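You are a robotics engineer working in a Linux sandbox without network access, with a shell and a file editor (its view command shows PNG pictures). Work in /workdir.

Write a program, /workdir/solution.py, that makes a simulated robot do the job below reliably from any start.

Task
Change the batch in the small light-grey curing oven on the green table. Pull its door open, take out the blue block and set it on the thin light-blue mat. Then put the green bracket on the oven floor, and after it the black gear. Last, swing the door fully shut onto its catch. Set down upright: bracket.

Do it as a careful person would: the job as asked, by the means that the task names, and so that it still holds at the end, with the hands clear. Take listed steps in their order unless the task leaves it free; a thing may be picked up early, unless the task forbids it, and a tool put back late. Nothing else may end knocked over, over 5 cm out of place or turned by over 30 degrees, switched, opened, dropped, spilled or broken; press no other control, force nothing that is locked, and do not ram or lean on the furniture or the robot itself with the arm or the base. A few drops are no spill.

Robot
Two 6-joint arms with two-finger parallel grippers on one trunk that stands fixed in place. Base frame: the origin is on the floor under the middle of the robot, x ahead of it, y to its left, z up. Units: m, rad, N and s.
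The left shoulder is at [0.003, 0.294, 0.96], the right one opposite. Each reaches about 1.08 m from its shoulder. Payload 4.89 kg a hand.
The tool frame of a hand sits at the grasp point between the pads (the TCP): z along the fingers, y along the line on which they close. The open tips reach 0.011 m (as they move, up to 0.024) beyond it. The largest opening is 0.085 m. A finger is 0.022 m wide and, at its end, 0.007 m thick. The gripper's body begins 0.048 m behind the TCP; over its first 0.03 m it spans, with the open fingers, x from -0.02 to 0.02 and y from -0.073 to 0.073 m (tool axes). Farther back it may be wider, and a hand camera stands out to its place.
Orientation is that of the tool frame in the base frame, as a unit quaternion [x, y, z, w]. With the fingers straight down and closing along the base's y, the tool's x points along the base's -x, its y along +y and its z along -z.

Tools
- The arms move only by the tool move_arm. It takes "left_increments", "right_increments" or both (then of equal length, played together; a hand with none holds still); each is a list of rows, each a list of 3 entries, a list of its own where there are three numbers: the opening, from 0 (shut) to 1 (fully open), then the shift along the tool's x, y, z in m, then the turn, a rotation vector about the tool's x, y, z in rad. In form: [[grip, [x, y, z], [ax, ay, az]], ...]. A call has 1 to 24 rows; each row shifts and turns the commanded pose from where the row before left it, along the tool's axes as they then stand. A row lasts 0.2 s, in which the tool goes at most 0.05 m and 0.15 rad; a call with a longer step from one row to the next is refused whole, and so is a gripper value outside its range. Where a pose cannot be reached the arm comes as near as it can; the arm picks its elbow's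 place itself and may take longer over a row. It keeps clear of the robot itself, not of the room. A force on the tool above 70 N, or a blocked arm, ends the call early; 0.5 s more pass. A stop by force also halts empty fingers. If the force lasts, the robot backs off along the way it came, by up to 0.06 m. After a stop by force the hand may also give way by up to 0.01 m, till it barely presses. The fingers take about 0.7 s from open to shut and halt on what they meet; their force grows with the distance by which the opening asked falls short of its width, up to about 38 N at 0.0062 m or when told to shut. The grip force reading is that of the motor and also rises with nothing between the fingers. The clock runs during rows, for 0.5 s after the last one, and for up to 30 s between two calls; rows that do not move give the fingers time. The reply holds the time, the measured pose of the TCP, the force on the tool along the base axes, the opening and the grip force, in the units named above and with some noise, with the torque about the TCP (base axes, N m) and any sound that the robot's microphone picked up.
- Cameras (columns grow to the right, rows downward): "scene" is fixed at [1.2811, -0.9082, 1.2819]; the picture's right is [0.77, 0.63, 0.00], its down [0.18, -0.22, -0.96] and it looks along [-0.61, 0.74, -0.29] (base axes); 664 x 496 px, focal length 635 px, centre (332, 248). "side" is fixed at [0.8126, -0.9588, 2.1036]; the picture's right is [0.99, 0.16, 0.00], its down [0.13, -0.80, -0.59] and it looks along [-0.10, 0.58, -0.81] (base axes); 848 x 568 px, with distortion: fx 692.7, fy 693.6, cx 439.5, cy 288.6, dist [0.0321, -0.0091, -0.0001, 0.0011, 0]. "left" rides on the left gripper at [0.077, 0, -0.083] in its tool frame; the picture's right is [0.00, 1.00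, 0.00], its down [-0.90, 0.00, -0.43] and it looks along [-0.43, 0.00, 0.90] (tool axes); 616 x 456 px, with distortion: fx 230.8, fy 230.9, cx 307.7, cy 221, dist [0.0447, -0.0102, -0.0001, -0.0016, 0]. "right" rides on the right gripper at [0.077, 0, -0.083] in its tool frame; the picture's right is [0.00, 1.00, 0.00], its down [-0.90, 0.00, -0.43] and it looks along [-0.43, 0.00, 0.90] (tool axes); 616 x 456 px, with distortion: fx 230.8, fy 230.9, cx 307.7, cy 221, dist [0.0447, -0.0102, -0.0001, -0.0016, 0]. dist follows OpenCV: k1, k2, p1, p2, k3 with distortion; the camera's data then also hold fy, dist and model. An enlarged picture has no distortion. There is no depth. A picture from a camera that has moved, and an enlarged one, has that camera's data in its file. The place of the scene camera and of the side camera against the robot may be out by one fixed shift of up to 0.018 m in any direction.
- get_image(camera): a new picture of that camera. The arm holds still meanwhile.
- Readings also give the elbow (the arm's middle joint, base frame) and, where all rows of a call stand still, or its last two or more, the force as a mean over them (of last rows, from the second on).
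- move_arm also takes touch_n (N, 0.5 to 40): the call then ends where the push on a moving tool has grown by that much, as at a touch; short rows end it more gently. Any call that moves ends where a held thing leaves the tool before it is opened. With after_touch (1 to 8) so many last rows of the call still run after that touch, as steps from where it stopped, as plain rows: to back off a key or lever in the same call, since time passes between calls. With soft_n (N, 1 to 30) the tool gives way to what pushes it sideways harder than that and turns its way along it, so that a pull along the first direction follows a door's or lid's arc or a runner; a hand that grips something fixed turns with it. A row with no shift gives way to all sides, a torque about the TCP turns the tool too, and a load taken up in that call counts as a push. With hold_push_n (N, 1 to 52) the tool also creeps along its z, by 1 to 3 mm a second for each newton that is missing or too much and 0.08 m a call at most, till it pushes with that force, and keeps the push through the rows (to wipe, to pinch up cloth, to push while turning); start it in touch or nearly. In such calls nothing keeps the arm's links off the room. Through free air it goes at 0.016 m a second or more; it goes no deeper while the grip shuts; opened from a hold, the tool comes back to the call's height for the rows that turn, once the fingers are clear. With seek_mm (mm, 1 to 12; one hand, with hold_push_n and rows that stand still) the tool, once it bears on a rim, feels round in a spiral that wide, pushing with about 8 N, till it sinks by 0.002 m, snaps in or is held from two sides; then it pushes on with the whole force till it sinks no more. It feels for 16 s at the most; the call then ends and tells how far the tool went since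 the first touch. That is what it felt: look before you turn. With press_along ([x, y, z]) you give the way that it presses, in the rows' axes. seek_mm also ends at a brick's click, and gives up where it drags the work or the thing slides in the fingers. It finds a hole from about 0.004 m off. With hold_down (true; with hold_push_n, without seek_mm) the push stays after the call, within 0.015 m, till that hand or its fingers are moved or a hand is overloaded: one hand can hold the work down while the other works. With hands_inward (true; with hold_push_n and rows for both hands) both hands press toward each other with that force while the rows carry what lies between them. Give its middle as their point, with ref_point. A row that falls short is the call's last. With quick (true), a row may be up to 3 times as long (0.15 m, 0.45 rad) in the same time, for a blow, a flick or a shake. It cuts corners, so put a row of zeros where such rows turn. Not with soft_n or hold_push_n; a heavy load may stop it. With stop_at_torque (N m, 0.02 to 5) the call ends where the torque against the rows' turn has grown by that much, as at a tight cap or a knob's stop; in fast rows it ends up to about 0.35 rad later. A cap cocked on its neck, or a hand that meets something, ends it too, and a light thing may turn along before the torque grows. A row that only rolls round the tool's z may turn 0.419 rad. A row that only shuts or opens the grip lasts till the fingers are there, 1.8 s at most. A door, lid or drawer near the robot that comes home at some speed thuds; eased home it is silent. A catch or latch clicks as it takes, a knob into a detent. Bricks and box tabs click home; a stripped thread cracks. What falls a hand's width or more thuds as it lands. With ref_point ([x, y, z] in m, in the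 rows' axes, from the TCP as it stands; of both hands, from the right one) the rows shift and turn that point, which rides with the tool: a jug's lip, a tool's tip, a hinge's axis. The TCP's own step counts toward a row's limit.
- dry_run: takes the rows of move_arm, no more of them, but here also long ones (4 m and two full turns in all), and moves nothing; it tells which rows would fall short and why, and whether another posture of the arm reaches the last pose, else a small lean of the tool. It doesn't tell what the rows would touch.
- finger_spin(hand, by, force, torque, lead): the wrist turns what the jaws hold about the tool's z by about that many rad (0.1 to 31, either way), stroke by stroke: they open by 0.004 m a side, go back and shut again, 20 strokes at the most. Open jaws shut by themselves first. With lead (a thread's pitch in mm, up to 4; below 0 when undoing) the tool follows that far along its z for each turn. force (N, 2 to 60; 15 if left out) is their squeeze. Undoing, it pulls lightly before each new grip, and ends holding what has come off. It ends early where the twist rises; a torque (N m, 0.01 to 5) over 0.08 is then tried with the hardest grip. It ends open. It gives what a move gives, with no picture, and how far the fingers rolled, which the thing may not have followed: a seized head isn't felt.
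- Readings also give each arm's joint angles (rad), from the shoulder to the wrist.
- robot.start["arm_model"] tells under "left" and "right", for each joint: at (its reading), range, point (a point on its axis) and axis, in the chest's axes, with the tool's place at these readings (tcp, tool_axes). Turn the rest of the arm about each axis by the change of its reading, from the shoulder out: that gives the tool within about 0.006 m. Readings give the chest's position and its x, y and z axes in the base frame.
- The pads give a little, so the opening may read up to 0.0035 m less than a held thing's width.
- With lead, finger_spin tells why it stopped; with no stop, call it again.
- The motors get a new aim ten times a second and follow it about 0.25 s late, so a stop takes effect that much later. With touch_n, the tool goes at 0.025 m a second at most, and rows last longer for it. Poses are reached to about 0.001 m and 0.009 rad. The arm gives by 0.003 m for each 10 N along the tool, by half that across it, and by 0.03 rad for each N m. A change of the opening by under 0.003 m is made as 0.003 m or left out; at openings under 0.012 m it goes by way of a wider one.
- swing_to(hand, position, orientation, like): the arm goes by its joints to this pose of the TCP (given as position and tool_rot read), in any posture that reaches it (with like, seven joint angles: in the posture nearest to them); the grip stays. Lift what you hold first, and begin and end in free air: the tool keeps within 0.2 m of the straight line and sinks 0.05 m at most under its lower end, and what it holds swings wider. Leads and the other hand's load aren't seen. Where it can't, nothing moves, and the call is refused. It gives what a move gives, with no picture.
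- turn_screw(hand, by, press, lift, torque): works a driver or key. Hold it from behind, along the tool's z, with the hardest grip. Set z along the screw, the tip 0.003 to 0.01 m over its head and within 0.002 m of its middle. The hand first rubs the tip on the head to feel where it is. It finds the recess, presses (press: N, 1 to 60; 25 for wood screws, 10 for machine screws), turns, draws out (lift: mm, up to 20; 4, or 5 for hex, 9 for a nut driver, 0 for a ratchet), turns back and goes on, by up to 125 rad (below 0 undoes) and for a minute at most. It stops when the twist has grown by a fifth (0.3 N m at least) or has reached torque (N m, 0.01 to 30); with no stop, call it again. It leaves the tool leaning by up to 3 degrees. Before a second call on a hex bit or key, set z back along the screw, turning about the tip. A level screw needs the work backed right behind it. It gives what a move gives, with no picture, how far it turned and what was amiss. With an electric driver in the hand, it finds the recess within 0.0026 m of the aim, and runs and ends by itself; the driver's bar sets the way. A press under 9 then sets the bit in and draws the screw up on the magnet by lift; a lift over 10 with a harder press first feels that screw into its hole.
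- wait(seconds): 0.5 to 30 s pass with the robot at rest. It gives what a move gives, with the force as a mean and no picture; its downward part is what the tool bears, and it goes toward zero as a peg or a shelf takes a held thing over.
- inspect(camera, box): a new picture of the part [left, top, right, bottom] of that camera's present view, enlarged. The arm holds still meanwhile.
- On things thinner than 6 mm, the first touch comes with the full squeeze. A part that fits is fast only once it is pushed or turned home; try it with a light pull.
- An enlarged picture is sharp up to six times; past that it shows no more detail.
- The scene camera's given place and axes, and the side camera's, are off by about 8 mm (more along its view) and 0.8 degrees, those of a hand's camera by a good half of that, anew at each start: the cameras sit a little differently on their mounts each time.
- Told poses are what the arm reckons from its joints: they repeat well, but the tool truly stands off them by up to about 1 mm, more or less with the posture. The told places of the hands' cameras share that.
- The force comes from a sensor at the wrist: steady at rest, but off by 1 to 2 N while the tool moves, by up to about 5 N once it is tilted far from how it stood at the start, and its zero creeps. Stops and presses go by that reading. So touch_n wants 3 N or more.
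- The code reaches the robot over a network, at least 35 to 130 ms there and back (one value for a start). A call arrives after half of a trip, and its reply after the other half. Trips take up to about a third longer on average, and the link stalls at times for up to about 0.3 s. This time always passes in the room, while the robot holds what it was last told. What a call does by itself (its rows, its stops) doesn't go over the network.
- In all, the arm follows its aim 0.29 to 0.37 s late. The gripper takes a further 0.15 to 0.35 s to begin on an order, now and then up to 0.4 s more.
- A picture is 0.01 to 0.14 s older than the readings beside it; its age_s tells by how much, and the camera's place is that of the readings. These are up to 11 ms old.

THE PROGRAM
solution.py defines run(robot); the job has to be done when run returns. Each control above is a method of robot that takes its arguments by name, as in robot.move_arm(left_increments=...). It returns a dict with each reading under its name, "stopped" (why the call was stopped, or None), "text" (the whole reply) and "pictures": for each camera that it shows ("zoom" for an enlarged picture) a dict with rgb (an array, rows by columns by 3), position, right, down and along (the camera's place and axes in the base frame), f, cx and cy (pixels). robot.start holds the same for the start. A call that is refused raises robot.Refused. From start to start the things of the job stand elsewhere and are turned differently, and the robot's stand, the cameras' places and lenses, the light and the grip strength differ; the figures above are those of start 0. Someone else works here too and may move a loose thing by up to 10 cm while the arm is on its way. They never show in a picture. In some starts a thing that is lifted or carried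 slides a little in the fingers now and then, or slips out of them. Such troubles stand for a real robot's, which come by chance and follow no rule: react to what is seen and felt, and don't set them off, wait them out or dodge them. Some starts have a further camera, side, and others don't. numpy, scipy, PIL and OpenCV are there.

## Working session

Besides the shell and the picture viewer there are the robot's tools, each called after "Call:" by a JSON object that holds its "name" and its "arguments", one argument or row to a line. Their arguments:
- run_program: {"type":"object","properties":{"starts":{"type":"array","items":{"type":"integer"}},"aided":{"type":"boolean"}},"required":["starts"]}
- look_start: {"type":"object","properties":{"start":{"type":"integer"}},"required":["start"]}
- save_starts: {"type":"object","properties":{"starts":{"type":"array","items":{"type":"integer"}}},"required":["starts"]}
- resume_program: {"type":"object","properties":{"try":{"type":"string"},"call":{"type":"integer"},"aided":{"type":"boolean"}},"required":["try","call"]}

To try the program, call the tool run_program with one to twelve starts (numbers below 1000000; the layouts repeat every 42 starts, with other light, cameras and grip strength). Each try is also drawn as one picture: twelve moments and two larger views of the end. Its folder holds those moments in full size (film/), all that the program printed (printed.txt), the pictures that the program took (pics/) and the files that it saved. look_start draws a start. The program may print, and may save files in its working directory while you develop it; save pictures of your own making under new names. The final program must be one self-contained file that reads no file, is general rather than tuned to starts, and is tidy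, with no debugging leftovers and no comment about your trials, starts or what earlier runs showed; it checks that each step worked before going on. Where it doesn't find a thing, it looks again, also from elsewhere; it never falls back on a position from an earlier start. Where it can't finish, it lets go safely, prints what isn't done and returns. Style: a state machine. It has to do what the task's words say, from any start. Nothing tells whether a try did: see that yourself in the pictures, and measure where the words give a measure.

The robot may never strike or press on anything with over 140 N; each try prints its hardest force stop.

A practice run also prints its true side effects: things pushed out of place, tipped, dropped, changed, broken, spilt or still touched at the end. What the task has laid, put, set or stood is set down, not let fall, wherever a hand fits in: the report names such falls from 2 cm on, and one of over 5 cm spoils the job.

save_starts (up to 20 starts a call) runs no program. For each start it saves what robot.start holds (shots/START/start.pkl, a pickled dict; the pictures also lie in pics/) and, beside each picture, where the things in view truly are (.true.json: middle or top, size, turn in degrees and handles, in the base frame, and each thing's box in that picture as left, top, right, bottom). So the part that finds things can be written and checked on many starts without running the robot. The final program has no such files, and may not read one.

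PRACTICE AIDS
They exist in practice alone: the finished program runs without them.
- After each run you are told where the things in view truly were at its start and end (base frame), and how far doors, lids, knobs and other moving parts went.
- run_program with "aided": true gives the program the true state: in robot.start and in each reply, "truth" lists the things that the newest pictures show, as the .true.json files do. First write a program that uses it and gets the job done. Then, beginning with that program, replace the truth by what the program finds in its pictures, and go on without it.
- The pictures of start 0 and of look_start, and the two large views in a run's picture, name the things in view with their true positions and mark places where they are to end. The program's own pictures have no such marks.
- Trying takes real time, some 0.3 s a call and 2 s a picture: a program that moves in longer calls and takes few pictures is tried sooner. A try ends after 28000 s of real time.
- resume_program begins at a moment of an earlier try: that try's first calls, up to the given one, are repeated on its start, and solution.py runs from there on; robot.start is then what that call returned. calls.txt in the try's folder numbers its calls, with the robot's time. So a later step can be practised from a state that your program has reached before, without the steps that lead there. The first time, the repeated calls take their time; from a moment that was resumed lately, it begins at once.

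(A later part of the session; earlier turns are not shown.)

View /workdir/dev/m2.png

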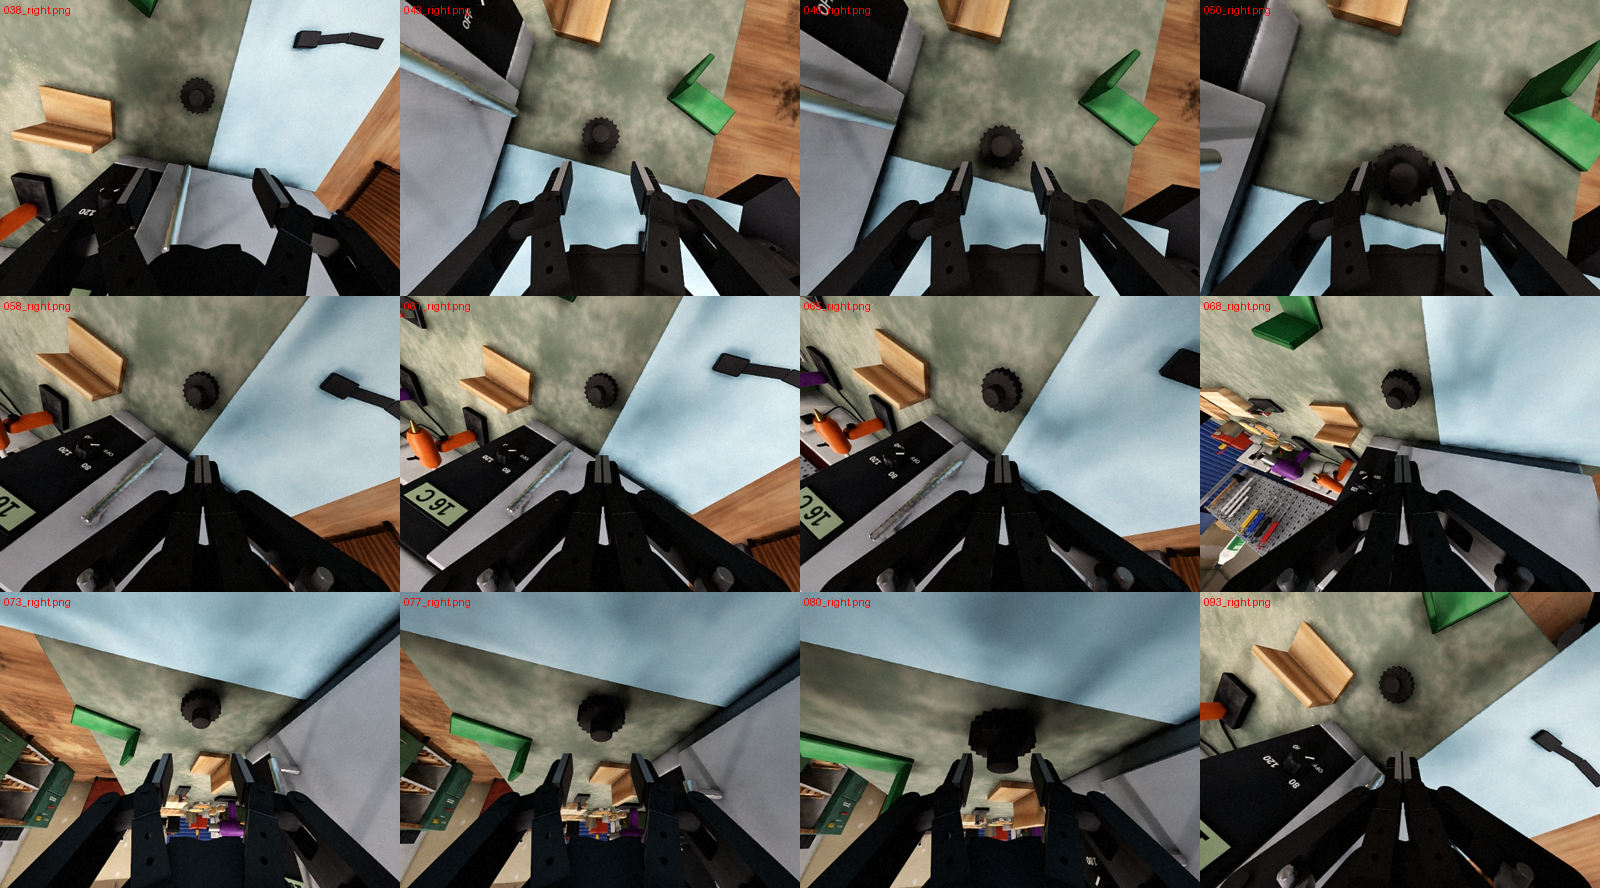

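View /workdir/dev/m1.png

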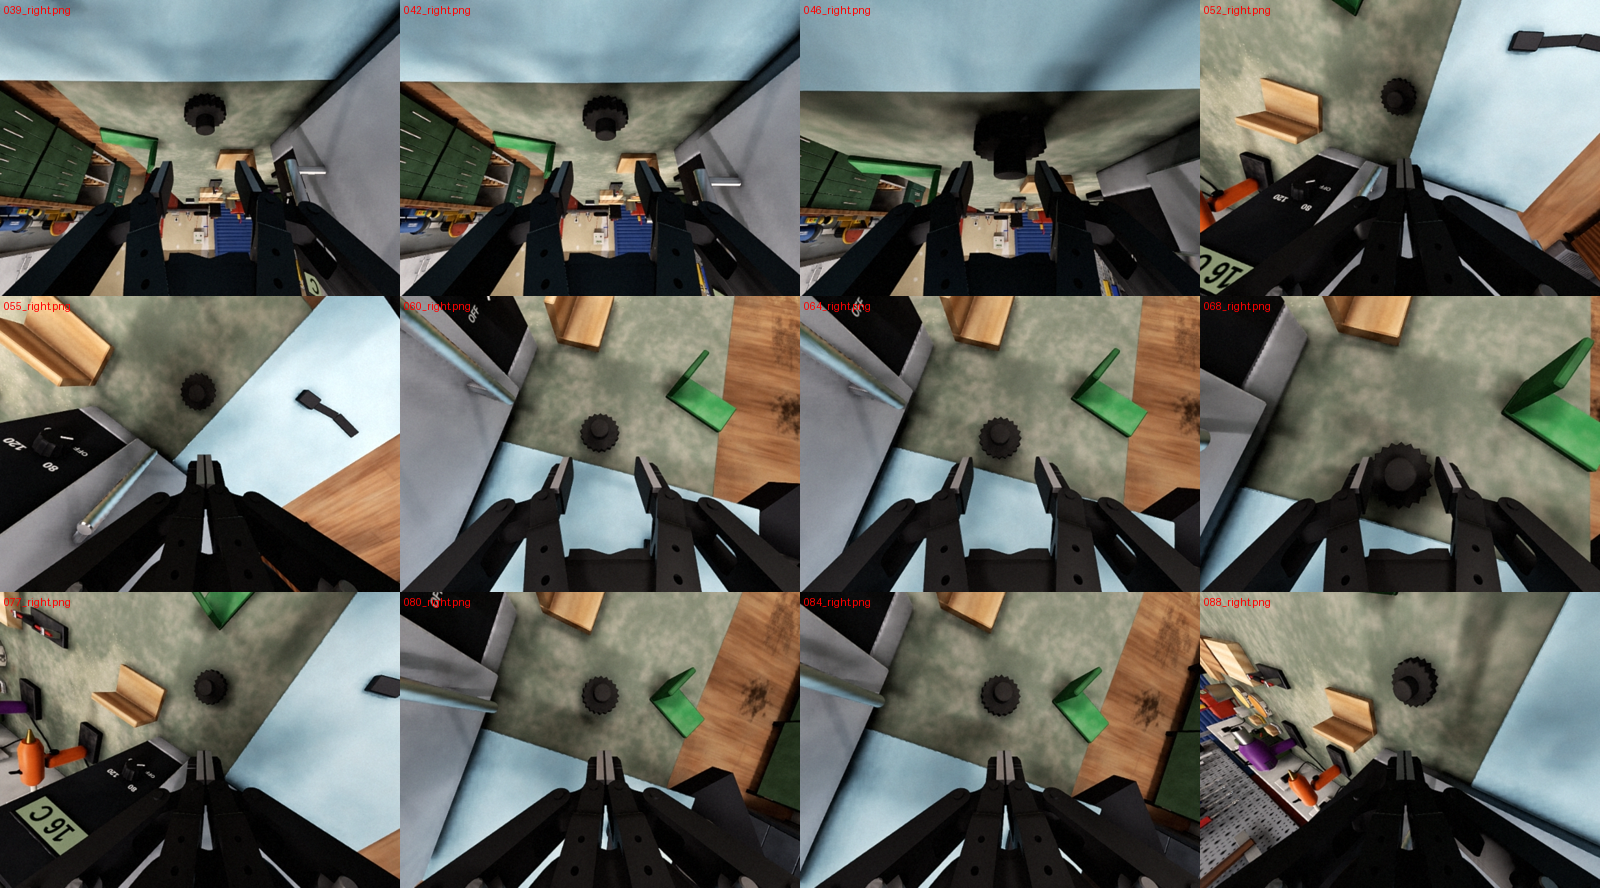

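Call:
{"name": "run_program", "arguments": {
  "starts": [306,307,308,309,311,312,313,314,315,316,317,318]
}}

```text
start 306: the program ran to its end; ended at 389 s after 212 calls; force stops 0; side effects: none; picture: runs/066_start306/film.png
truly, at the start (base frame, m): curing oven door middle [0.458, -0.927, 1.049], turned to 0.0 degrees (shut 0.0, open 105.0); powder-coated block middle [0.498, -1.111, 0.952], turned -62.0 degrees; repair mat middle [0.364, -0.753, 0.901], turned 45.0 degrees; freshly painted bracket middle [0.21, -0.947, 0.93], turned 11.0 degrees; greasy gear middle [-0.011, -1.063, 0.92], turned -54.0 degrees; strap buckle middle [0.326, -0.695, 0.909], turned 53.0 degrees
truly, at the end (base frame, m): curing oven door middle [0.458, -0.927, 1.049], turned to 0.0 degrees (shut 0.0, open 105.0); powder-coated block middle [0.373, -0.772, 0.915], turned -60.0 degrees; repair mat middle [0.364, -0.753, 0.901], turned 45.0 degrees; freshly painted bracket middle [0.491, -1.04, 0.97], turned 0.0 degrees; greasy gear middle [0.547, -0.955, 0.96], turned -173.0 degrees; strap buckle middle [0.326, -0.695, 0.909], turned 53.0 degrees
truly, parts that move: curing oven door turns from 0 (shut) to 105 (open) degrees: 0 at the start, 0 to 102.3 on the way, 0 at the end; curing oven dial turns from 0 (shut) to 270 (open) degrees: -0 at the start, -0 to -0 on the way, -0 at the end; glue gun switch turns from 0 (shut) to 50 (open) degrees: -0 at the start, -0 to -0 on the way, -0 at the end; glue gun trigger slides from 0 (shut) to 3 (open) mm: -0 at the start, -0 to -0 on the way, -0 at the end; glue stick slides from 0 (shut) to 45 (open) mm: 0 at the start, 0 to 0 on the way, 0 at the end; assembly table left top drawer slides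 from 0 (shut) to 383 (open) mm: 0 at the start, 0 to 0 on the way, 0 at the end; heat gun switch turns from 0 (shut) to 50 (open) degrees: -0 at the start, -0 to -0 on the way, -0 at the end; assembly table left second drawer slides from 0 (shut) to 383 (open) mm: 0 at the start, 0 to 0 on the way, 0 at the end
Done: the block is on the mat, the bracket and the gear are in the oven, and its door is shut.

start 307: the program ran to its end; ended at 511 s after 304 calls; force stops 0; side effects: none; picture: runs/066_start307/film.png
truly, at the start (base frame, m): curing oven door middle [0.715, 0.034, 1.049], turned to 0.0 degrees (shut 0.0, open 105.0); powder-coated block middle [0.918, 0.121, 0.952], turned -64.0 degrees; repair mat middle [0.625, -0.14, 0.901], turned 33.0 degrees; freshly painted bracket middle [0.81, -0.476, 0.93], turned -10.0 degrees; greasy gear middle [0.991, -0.519, 0.92], turned 149.0 degrees; strap buckle middle [0.6, -0.074, 0.909], turned 41.0 degrees
truly, at the end (base frame, m): curing oven door middle [0.715, 0.034, 1.049], turned to 0.0 degrees (shut 0.0, open 105.0); powder-coated block middle [0.624, -0.145, 0.915], turned -90.0 degrees; repair mat middle [0.625, -0.14, 0.901], turned 33.0 degrees; freshly painted bracket middle [0.759, 0.138, 0.97], turned 0.0 degrees; floor of the curing oven top [0.827, 0.134, 0.94], turned -45.0 degrees; greasy gear middle [0.785, 0.055, 0.96], turned 160.0 degrees
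truly, parts that move: curing oven door turns from 0 (shut) to 105 (open) degrees: 0 at the start, 0 to 102.3 on the way, 0 at the end; curing oven dial turns from 0 (shut) to 270 (open) degrees: -0 at the start, -0 to -0 on the way, -0 at the end; glue gun switch turns from 0 (shut) to 50 (open) degrees: -0 at the start, -0 to -0 on the way, -0 at the end; glue gun trigger slides from 0 (shut) to 3 (open) mm: -0 at the start, -0 to -0 on the way, -0 at the end; glue stick slides from 0 (shut) to 45 (open) mm: 0 at the start, 0 to 0 on the way, 0 at the end; assembly table left top drawer slides from 0 (shut) to 383 (open) mm: 0 at the start, 0 to 0 on the way, 0 at the end; assembly table left second drawer slides from 0 (shut) to 383 (open) mm: 0 at the start, 0 to 0 on the way, 0 at the end; assembly table left third drawer slides from 0 (shut) to 383 (open) mm: 0 at the start, 0 to 0 on the way, 0 at the end
Trouble: stopped in row 8 (right hand): the held thing left the tool; the commanded pose is now the measured one
Done: the block is on the mat, the bracket and the gear are in the oven, and its door is shut.

start 308: the program ran to its end; ended at 514 s after 289 calls; force stops 0; side effects: none; picture: runs/066_start308/film.png
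truly, at the start (base frame, m): curing oven door middle [0.574, 0.812, 1.049], turned to 0.0 degrees (shut 0.0, open 105.0); powder-coated block middle [0.726, 0.902, 0.952], turned -4.0 degrees; repair mat middle [0.502, 0.615, 0.901], turned 135.0 degrees; freshly painted bracket middle [0.831, 0.251, 0.93], turned -120.0 degrees; floor of the curing oven top [0.686, 0.912, 0.94], turned -45.0 degrees; greasy gear middle [0.6, 0.448, 0.92], turned 1.0 degrees; strap buckle middle [0.443, 0.578, 0.909], turned 143.0 degrees; curing oven dial middle [0.714, 0.672, 1.03], turned to -0.0 degrees (shut 0.0, open 270.0)
truly, at the end (base frame, m): curing oven door middle [0.574, 0.812, 1.049], turned to 0.0 degrees (shut 0.0, open 105.0); powder-coated block middle [0.52, 0.628, 0.915], turned 60.0 degrees; repair mat middle [0.502, 0.615, 0.901], turned 135.0 degrees; freshly painted bracket middle [0.617, 0.915, 0.97], turned 0.0 degrees; floor of the curing oven top [0.686, 0.912, 0.94], turned -45.0 degrees; greasy gear middle [0.659, 0.849, 0.96], turned 34.0 degrees
truly, parts that move: curing oven door turns from 0 (shut) to 105 (open) degrees: 0 at the start, 0 to 102.1 on the way, 0 at the end; curing oven dial turns from 0 (shut) to 270 (open) degrees: -0 at the start, -0 to -0 on the way, -0 at the end; glue gun switch turns from 0 (shut) to 50 (open) degrees: -0 at the start, -0 to -0 on the way, -0 at the end; glue gun trigger slides from 0 (shut) to 3 (open) mm: -0 at the start, -0 to -0 on the way, -0 at the end; glue stick slides from 0 (shut) to 45 (open) mm: 0 at the start, 0 to 0 on the way, 0 at the end; heat gun switch turns from 0 (shut) to 50 (open) degrees: -0 at the start, -0 to -0 on the way, -0 at the end; assembly table left top drawer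 slides from 0 (shut) to 383 (open) mm: 0 at the start, 0 to 0 on the way, 0 at the end; assembly table left second drawer slides from 0 (shut) to 383 (open) mm: 0 at the start, 0 to 0 on the way, 0 at the end
Done: the block is on the mat, the bracket and the gear are in the oven, and its door is shut.

start 309: the program ran to its end; ended at 481 s after 277 calls; force stops 0; side effects: none; picture: runs/066_start309/film.png
truly, at the start (base frame, m): curing oven door middle [0.715, 0.034, 1.049], turned to 0.0 degrees (shut 0.0, open 105.0); powder-coated block middle [0.885, 0.187, 0.952], turned 159.0 degrees; repair mat middle [0.587, -0.109, 0.901], turned 58.0 degrees; freshly painted bracket middle [0.879, -0.414, 0.93], turned 175.0 degrees; greasy gear middle [0.953, -0.504, 0.92], turned 154.0 degrees; strap buckle middle [0.537, -0.06, 0.909], turned 66.0 degrees
truly, at the end (base frame, m): curing oven door middle [0.715, 0.034, 1.049], turned to 0.0 degrees (shut 0.0, open 105.0); powder-coated block middle [0.602, -0.129, 0.915], turned -165.0 degrees; repair mat middle [0.587, -0.109, 0.901], turned 58.0 degrees; freshly painted bracket middle [0.788, 0.164, 0.97], turned 149.0 degrees; floor of the curing oven top [0.827, 0.134, 0.94], turned -45.0 degrees; greasy gear middle [0.783, 0.057, 0.96], turned -115.0 degrees
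truly, parts that move: curing oven door turns from 0 (shut) to 105 (open) degrees: 0 at the start, 0 to 102.1 on the way, 0 at the end; curing oven dial turns from 0 (shut) to 270 (open) degrees: -0 at the start, -0 to -0 on the way, -0 at the end; glue gun trigger slides from 0 (shut) to 3 (open) mm: -0 at the start, -0 to -0 on the way, -0 at the end; glue stick slides from 0 (shut) to 45 (open) mm: 0 at the start, 0 to 0 on the way, 0 at the end; assembly table left top drawer slides from 0 (shut) to 383 (open) mm: 0 at the start, 0 to 0 on the way, 0 at the end; heat gun switch turns from 0 (shut) to 50 (open) degrees: -0 at the start, -0 to -0 on the way, -0 at the end; assembly table left second drawer slides from 0 (shut) to 383 (open) mm: 0 at the start, 0 to 0 on the way, 0 at the end; assembly table left third drawer slides from 0 (shut) to 383 (open) mm: 0 at the start, 0 to 0 on the way, 0 at the end
Done: the block is on the mat, the bracket and the gear are in the oven, and its door is shut.

start 311: the program ran to its end; ended at 384 s after 213 calls; force stops 0; side effects: none; picture: runs/066_start311/film.png
truly, at the start (base frame, m): curing oven door middle [0.68, -0.002, 1.049], turned to 0.0 degrees (shut 0.0, open 105.0); repair mat middle [0.552, -0.142, 0.901], turned 135.0 degrees; freshly painted bracket middle [0.737, -0.314, 0.93], turned 53.0 degrees; greasy gear middle [0.844, -0.44, 0.92], turned -138.0 degrees; strap buckle middle [0.493, -0.18, 0.909], turned 143.0 degrees; curing oven dial middle [0.82, -0.142, 1.03], turned to -0.0 degrees (shut 0.0, open 270.0)
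truly, at the end (base frame, m): curing oven door middle [0.68, -0.002, 1.049], turned to 0.0 degrees (shut 0.0, open 105.0); powder-coated block middle [0.588, -0.144, 0.915], turned 0.0 degrees; repair mat middle [0.552, -0.142, 0.901], turned 135.0 degrees; freshly painted bracket middle [0.794, 0.031, 0.97], turned 90.0 degrees; greasy gear middle [0.707, 0.089, 0.96], turned -94.0 degrees
truly, parts that move: curing oven door turns from 0 (shut) to 105 (open) degrees: 0 at the start, 0 to 102.2 on the way, 0 at the end; curing oven dial turns from 0 (shut) to 270 (open) degrees: -0 at the start, -0 to -0 on the way, -0 at the end; glue gun switch turns from 0 (shut) to 50 (open) degrees: -0 at the start, -0 to -0 on the way, -0 at the end; glue gun trigger slides from 0 (shut) to 3 (open) mm: -0 at the start, -0 to -0 on the way, -0 at the end; glue stick slides from 0 (shut) to 45 (open) mm: 0 at the start, 0 to 0 on the way, 0 at the end; assembly table left top drawer slides from 0 (shut) to 383 (open) mm: 0 at the start, 0 to 0 on the way, 0 at the end; assembly table left second drawer slides from 0 (shut) to 383 (open) mm: 0 at the start, 0 to 0 on the way, 0 at the end; assembly table left third drawer slides from 0 (shut) to 383 (open) mm: 0 at the start, 0 to 0 on the way, 0 at the end
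Done: the block is on the mat, the bracket and the gear are in the oven, and its door is shut.

start 312: the program ran to its end; ended at 427 s after 248 calls; force stops 0; side effects: none; picture: runs/066_start312/film.png
truly, at the start (base frame, m): curing oven door middle [0.68, 0.069, 1.049], turned to 0.0 degrees (shut 0.0, open 105.0); repair mat middle [0.5, -0.02, 0.901], turned 135.0 degrees; freshly painted bracket middle [0.829, -0.34, 0.93], turned 93.0 degrees; floor of the curing oven top [0.792, 0.17, 0.94], turned -45.0 degrees; greasy gear middle [0.65, -0.195, 0.92], turned -109.0 degrees; strap buckle middle [0.442, -0.057, 0.909], turned 143.0 degrees; curing oven dial middle [0.82, -0.071, 1.03], turned to -0.0 degrees (shut 0.0, open 270.0)
truly, at the end (base frame, m): curing oven door middle [0.68, 0.069, 1.049], turned to 0.0 degrees (shut 0.0, open 105.0); powder-coated block middle [0.521, -0.008, 0.915], turned 76.0 degrees; repair mat middle [0.5, -0.02, 0.901], turned 135.0 degrees; freshly painted bracket middle [0.793, 0.102, 0.97], turned 90.0 degrees; floor of the curing oven top [0.792, 0.17, 0.94], turned -45.0 degrees; greasy gear middle [0.711, 0.159, 0.96], turned 176.0 degrees
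truly, parts that move: curing oven door turns from 0 (shut) to 105 (open) degrees: 0 at the start, 0 to 102.5 on the way, 0 at the end; curing oven dial turns from 0 (shut) to 270 (open) degrees: -0 at the start, -0 to -0 on the way, -0 at the end; glue gun switch turns from 0 (shut) to 50 (open) degrees: -0 at the start, -0 to -0 on the way, -0 at the end; glue stick slides from 0 (shut) to 45 (open) mm: 0 at the start, 0 to 0 on the way, 0 at the end; assembly table left top drawer slides from 0 (shut) to 383 (open) mm: 0 at the start, 0 to 0 on the way, 0 at the end; assembly table left second drawer slides from 0 (shut) to 383 (open) mm: 0 at the start, 0 to 0 on the way, 0 at the end; glue gun trigger slides from 0 (shut) to 3 (open) mm: -0 at the start, -0 to -0 on the way, -0 at the end; assembly table left third drawer slides from 0 (shut) to 383 (open) mm: 0 at the start, 0 to 0 on the way, 0 at the end
Done: the block is on the mat, the bracket and the gear are in the oven, and its door is shut.

start 313: the program ran to its end; ended at 449 s after 257 calls; force stops 0; side effects: none; picture: runs/066_start313/film.png
truly, at the start (base frame, m): curing oven door middle [0.644, 0.034, 1.049], turned to 0.0 degrees (shut 0.0, open 105.0); repair mat middle [0.502, -0.092, 0.901], turned 33.0 degrees; freshly painted bracket middle [0.766, -0.446, 0.93], turned -167.0 degrees; greasy gear middle [0.928, -0.163, 0.92], turned -46.0 degrees; strap buckle middle [0.477, -0.026, 0.909], turned 41.0 degrees; curing oven dial middle [0.785, -0.106, 1.03], turned to -0.0 degrees (shut 0.0, open 270.0)
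truly, at the end (base frame, m): curing oven door middle [0.644, 0.034, 1.049], turned to 0.0 degrees (shut 0.0, open 105.0); powder-coated block middle [0.501, -0.094, 0.915], turned 90.0 degrees; repair mat middle [0.502, -0.092, 0.901], turned 33.0 degrees; freshly painted bracket middle [0.759, 0.066, 0.97], turned 90.0 degrees; floor of the curing oven top [0.757, 0.134, 0.94], turned -45.0 degrees; greasy gear middle [0.677, 0.124, 0.96], turned -94.0 degrees
truly, parts that move: curing oven door turns from 0 (shut) to 105 (open) degrees: 0 at the start, 0 to 101.6 on the way, 0 at the end; curing oven dial turns from 0 (shut) to 270 (open) degrees: -0 at the start, -0 to -0 on the way, -0 at the end; assembly table left top drawer slides from 0 (shut) to 383 (open) mm: 0 at the start, 0 to 0 on the way, 0 at the end; glue gun trigger slides from 0 (shut) to 3 (open) mm: -0 at the start, -0 to -0 on the way, -0 at the end; assembly table left second drawer slides from 0 (shut) to 383 (open) mm: 0 at the start, 0 to 0 on the way, 0 at the end; assembly table left third drawer slides from 0 (shut) to 383 (open) mm: 0 at the start, 0 to 0 on the way, 0 at the end; glue gun switch turns from 0 (shut) to 50 (open) degrees: -0 at the start, -0 to -0 on the way, -0 at the end
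Done: the block is on the mat, the bracket and the gear are in the oven, and its door is shut.

start 314: the program ran to its end; ended at 370 s after 225 calls; force stops 0; side effects: none; picture: runs/066_start314/film.png
truly, at the start (base frame, m): curing oven door middle [0.644, 0.034, 1.049], turned to 0.0 degrees (shut 0.0, open 105.0); powder-coated block middle [0.871, 0.123, 0.952], turned -110.0 degrees; repair mat middle [0.565, -0.155, 0.901], turned 135.0 degrees; freshly painted bracket middle [0.696, -0.359, 0.93], turned -6.0 degrees; greasy gear middle [0.879, -0.233, 0.92], turned -39.0 degrees; strap buckle middle [0.506, -0.193, 0.909], turned 143.0 degrees; curing oven dial middle [0.785, -0.106, 1.03], turned to -0.0 degrees (shut 0.0, open 270.0)
truly, at the end (base frame, m): curing oven door middle [0.644, 0.034, 1.049], turned to 0.0 degrees (shut 0.0, open 105.0); powder-coated block middle [0.583, -0.143, 0.915], turned -135.0 degrees; repair mat middle [0.565, -0.155, 0.901], turned 135.0 degrees; freshly painted bracket middle [0.688, 0.136, 0.97], turned 0.0 degrees; greasy gear middle [0.712, 0.056, 0.96], turned 21.0 degrees
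truly, parts that move: curing oven door turns from 0 (shut) to 105 (open) degrees: 0 at the start, 0 to 102.6 on the way, 0 at the end; curing oven dial turns from 0 (shut) to 270 (open) degrees: -0 at the start, -0 to -0 on the way, -0 at the end; glue gun switch turns from 0 (shut) to 50 (open) degrees: -0 at the start, -0 to -0 on the way, -0 at the end; glue gun trigger slides from 0 (shut) to 3 (open) mm: -0 at the start, -0 to -0 on the way, -0 at the end; glue stick slides from 0 (shut) to 45 (open) mm: 0 at the start, 0 to 0 on the way, 0 at the end; assembly table left top drawer slides from 0 (shut) to 383 (open) mm: 0 at the start, 0 to 0 on the way, 0 at the end; assembly table left second drawer slides from 0 (shut) to 383 (open) mm: 0 at the start, 0 to 0 on the way, 0 at the end; assembly table left third drawer slides from 0 (shut) to 383 (open) mm: 0 at the start, 0 to 0 on the way, 0 at the end
Done: the block is on the mat, the bracket and the gear are in the oven, and its door is shut.

start 315: the program ran to its end; ended at 462 s after 269 calls; force stops 0; side effects: none; picture: runs/066_start315/film.png
truly, at the start (base frame, m): curing oven door middle [0.929, 0.218, 1.049], turned to 0.0 degrees (shut 0.0, open 105.0); repair mat middle [0.744, 0.244, 0.901], turned -8.0 degrees; freshly painted bracket middle [0.655, -0.057, 0.93], turned 13.0 degrees; greasy gear middle [0.668, -0.179, 0.92], turned -98.0 degrees
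truly, at the end (base frame, m): curing oven door middle [0.929, 0.218, 1.049], turned to 0.0 degrees (shut 0.0, open 105.0); powder-coated block middle [0.746, 0.234, 0.915], turned 46.0 degrees; repair mat middle [0.744, 0.243, 0.901], turned -8.0 degrees; freshly painted bracket middle [1.073, 0.237, 0.97], turned 105.0 degrees; floor of the curing oven top [1.08, 0.21, 0.94], turned -90.0 degrees; greasy gear middle [0.996, 0.212, 0.96], turned -68.0 degrees
truly, parts that move: curing oven door turns from 0 (shut) to 105 (open) degrees: 0 at the start, 0 to 102.9 on the way, 0 at the end; curing oven dial turns from 0 (shut) to 270 (open) degrees: -0 at the start, -0 to -0 on the way, -0 at the end; glue gun switch turns from 0 (shut) to 50 (open) degrees: -0 at the start, -0 to -0 on the way, -0 at the end; glue gun trigger slides from 0 (shut) to 3 (open) mm: -0 at the start, -0 to -0 on the way, -0 at the end; assembly table left top drawer slides from 0 (shut) to 383 (open) mm: 0 at the start, 0 to 0 on the way, 0 at the end; glue stick slides from 0 (shut) to 45 (open) mm: 0 at the start, 0 to 0 on the way, 0 at the end; assembly table left second drawer slides from 0 (shut) to 383 (open) mm: 0 at the start, 0 to 0 on the way, 0 at the end; assembly table left third drawer slides from 0 (shut) to 383 (open) mm: 0 at the start, 0 to 0 on the way, 0 at the end
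Done: the block is on the mat, the bracket and the gear are in the oven, and its door is shut.

start 316: the program ran to its end; ended at 425 s after 235 calls; force stops 0; side effects: none; picture: runs/066_start316/film.png
truly, at the start (base frame, m): curing oven door middle [0.715, 0.034, 1.049], turned to 0.0 degrees (shut 0.0, open 105.0); powder-coated block middle [0.868, 0.074, 0.952], turned 51.0 degrees; repair mat middle [0.54, -0.06, 0.901], turned 135.0 degrees; freshly painted bracket middle [0.682, -0.296, 0.93], turned 18.0 degrees; greasy gear middle [0.67, -0.168, 0.92], turned 78.0 degrees; strap buckle middle [0.481, -0.097, 0.909], turned 143.0 degrees
truly, at the end (base frame, m): curing oven door middle [0.715, 0.034, 1.049], turned to 0.0 degrees (shut 0.0, open 105.0); powder-coated block middle [0.555, -0.044, 0.915], turned 45.0 degrees; repair mat middle [0.54, -0.06, 0.901], turned 135.0 degrees; freshly painted bracket middle [0.757, 0.138, 0.97], turned 0.0 degrees; floor of the curing oven top [0.827, 0.134, 0.94], turned -45.0 degrees; greasy gear middle [0.8, 0.072, 0.96], turned 35.0 degrees
truly, parts that move: curing oven door turns from 0 (shut) to 105 (open) degrees: 0 at the start, 0 to 102 on the way, 0 at the end; curing oven dial turns from 0 (shut) to 270 (open) degrees: -0 at the start, -0 to -0 on the way, -0 at the end; glue gun switch turns from 0 (shut) to 50 (open) degrees: -0 at the start, -0 to -0 on the way, -0 at the end; glue gun trigger slides from 0 (shut) to 3 (open) mm: -0 at the start, -0 to -0 on the way, -0 at the end; glue stick slides from 0 (shut) to 45 (open) mm: 0 at the start, 0 to 0 on the way, 0 at the end; assembly table left top drawer slides from 0 (shut) to 383 (open) mm: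 0 at the start, 0 to 0 on the way, 0 at the end; assembly table left second drawer slides from 0 (shut) to 383 (open) mm: 0 at the start, 0 to 0 on the way, 0 at the end; assembly table left third drawer slides from 0 (shut) to 383 (open) mm: 0 at the start, 0 to 0 on the way, 0 at the end
Done: the block is on the mat, the bracket and the gear are in the oven, and its door is shut.

start 317: the program ran to its end; ended at 447 s after 249 calls; force stops 0; side effects: none; picture: runs/066_start317/film.png
truly, at the start (base frame, m): curing oven door middle [0.715, 0.104, 1.049], turned to 0.0 degrees (shut 0.0, open 105.0); powder-coated block middle [0.805, 0.121, 0.952], turned -101.0 degrees; repair mat middle [0.552, -0.001, 0.901], turned 135.0 degrees; freshly painted bracket middle [0.71, -0.185, 0.93], turned -65.0 degrees; greasy gear middle [0.793, -0.34, 0.92], turned 111.0 degrees; strap buckle middle [0.493, -0.038, 0.909], turned 143.0 degrees
truly, at the end (base frame, m): curing oven door middle [0.715, 0.104, 1.049], turned to 0.0 degrees (shut 0.0, open 105.0); powder-coated block middle [0.57, 0.014, 0.915], turned -119.0 degrees; repair mat middle [0.552, -0.001, 0.901], turned 135.0 degrees; freshly painted bracket middle [0.759, 0.206, 0.97], turned 0.0 degrees; floor of the curing oven top [0.827, 0.205, 0.94], turned -45.0 degrees; greasy gear middle [0.784, 0.126, 0.96], turned 104.0 degrees
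truly, parts that move: curing oven door turns from 0 (shut) to 105 (open) degrees: 0 at the start, 0 to 102.5 on the way, 0 at the end; curing oven dial turns from 0 (shut) to 270 (open) degrees: -0 at the start, -0 to -0 on the way, -0 at the end; glue gun switch turns from 0 (shut) to 50 (open) degrees: -0 at the start, -0 to -0 on the way, -0 at the end; glue gun trigger slides from 0 (shut) to 3 (open) mm: -0 at the start, -0 to -0 on the way, -0 at the end; glue stick slides from 0 (shut) to 45 (open) mm: 0 at the start, 0 to 0 on the way, 0 at the end; assembly table left top drawer slides from 0 (shut) to 383 (open) mm: 0 at the start, 0 to 0 on the way, 0 at the end; assembly table left second drawer slides from 0 (shut) to 383 (open) mm: 0 at the start, 0 to 0 on the way, 0 at the end; assembly table left third drawer slides from 0 (shut) to 383 (open) mm: 0 at the start, 0 to 0 on the way, 0 at the end
Trouble: stopped in row 5 (right hand): the held thing left the tool; the commanded pose is now the measured one
Done: the block is on the mat, the bracket and the gear are in the oven, and its door is shut.

start 318: the program ran to its end; ended at 365 s after 215 calls; force stops 0; side effects: none; picture: runs/066_start318/film.png
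truly, at the start (base frame, m): curing oven door middle [0.644, -0.037, 1.049], turned to 0.0 degrees (shut 0.0, open 105.0); repair mat middle [0.512, -0.173, 0.901], turned 135.0 degrees; freshly painted bracket middle [0.781, -0.449, 0.93], turned 168.0 degrees; greasy gear middle [0.74, -0.282, 0.92], turned -166.0 degrees; strap buckle middle [0.454, -0.211, 0.909], turned 143.0 degrees; curing oven dial middle [0.785, -0.177, 1.03], turned to -0.0 degrees (shut 0.0, open 270.0)
truly, at the end (base frame, m): curing oven door middle [0.644, -0.037, 1.049], turned to 0.0 degrees (shut 0.0, open 105.0); powder-coated block middle [0.529, -0.155, 0.915], turned -135.0 degrees; repair mat middle [0.512, -0.173, 0.901], turned 135.0 degrees; freshly painted bracket middle [0.736, 0.077, 0.97], turned 150.0 degrees; floor of the curing oven top [0.757, 0.064, 0.94], turned -45.0 degrees; greasy gear middle [0.749, -0.016, 0.96], turned 148.0 degrees; strap buckle middle [0.454, -0.211, 0.909], turned 143.0 degrees
truly, parts that move: curing oven door turns from 0 (shut) to 105 (open) degrees: 0 at the start, 0 to 102.9 on the way, 0 at the end; curing oven dial turns from 0 (shut) to 270 (open) degrees: -0 at the start, -0 to -0 on the way, -0 at the end; glue gun switch turns from 0 (shut) to 50 (open) degrees: -0 at the start, -0 to -0 on the way, -0 at the end; glue gun trigger slides from 0 (shut) to 3 (open) mm: -0 at the start, -0 to -0 on the way, -0 at the end; glue stick slides from 0 (shut) to 45 (open) mm: 0 at the start, 0 to 0 on the way, 0 at the end; assembly table left top drawer slides from 0 (shut) to 383 (open) mm: 0 at the start, 0 to 0 on the way, 0 at the end; assembly table left second drawer slides from 0 (shut) to 383 (open) mm: 0 at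 the start, 0 to 0 on the way, 0 at the end; assembly table left third drawer slides from 0 (shut) to 383 (open) mm: 0 at the start, 0 to 0 on the way, 0 at the end
Done: the block is on the mat, the bracket and the gear are in the oven, and its door is shut.
```

```bash
cd /workdir; cat > dev/endm.py <<'E'
import sys,glob
from PIL import Image, ImageDraw
ds=sorted(glob.glob(f'/workdir/runs/{sys.argv[1]}_start*'))
W=Image.new('RGB',(4*450,((len(ds)+3)//4)*336))
for k,d in enumerate(ds):
    f=sorted(glob.glob(d+'/film/*'))
    im=Image.open(d+'/film.png').convert('RGB').crop((52,600,588,1000)).resize((450,336));ImageDraw.Draw(im).text((4,4),d.split('/')[-1],fill='red');W.paste(im,(450*(k%4),336*(k//4)))
W.save('/workdir/dev/m1.png')
E
python3 dev/endm.py 066
```

```text
(no output)
```

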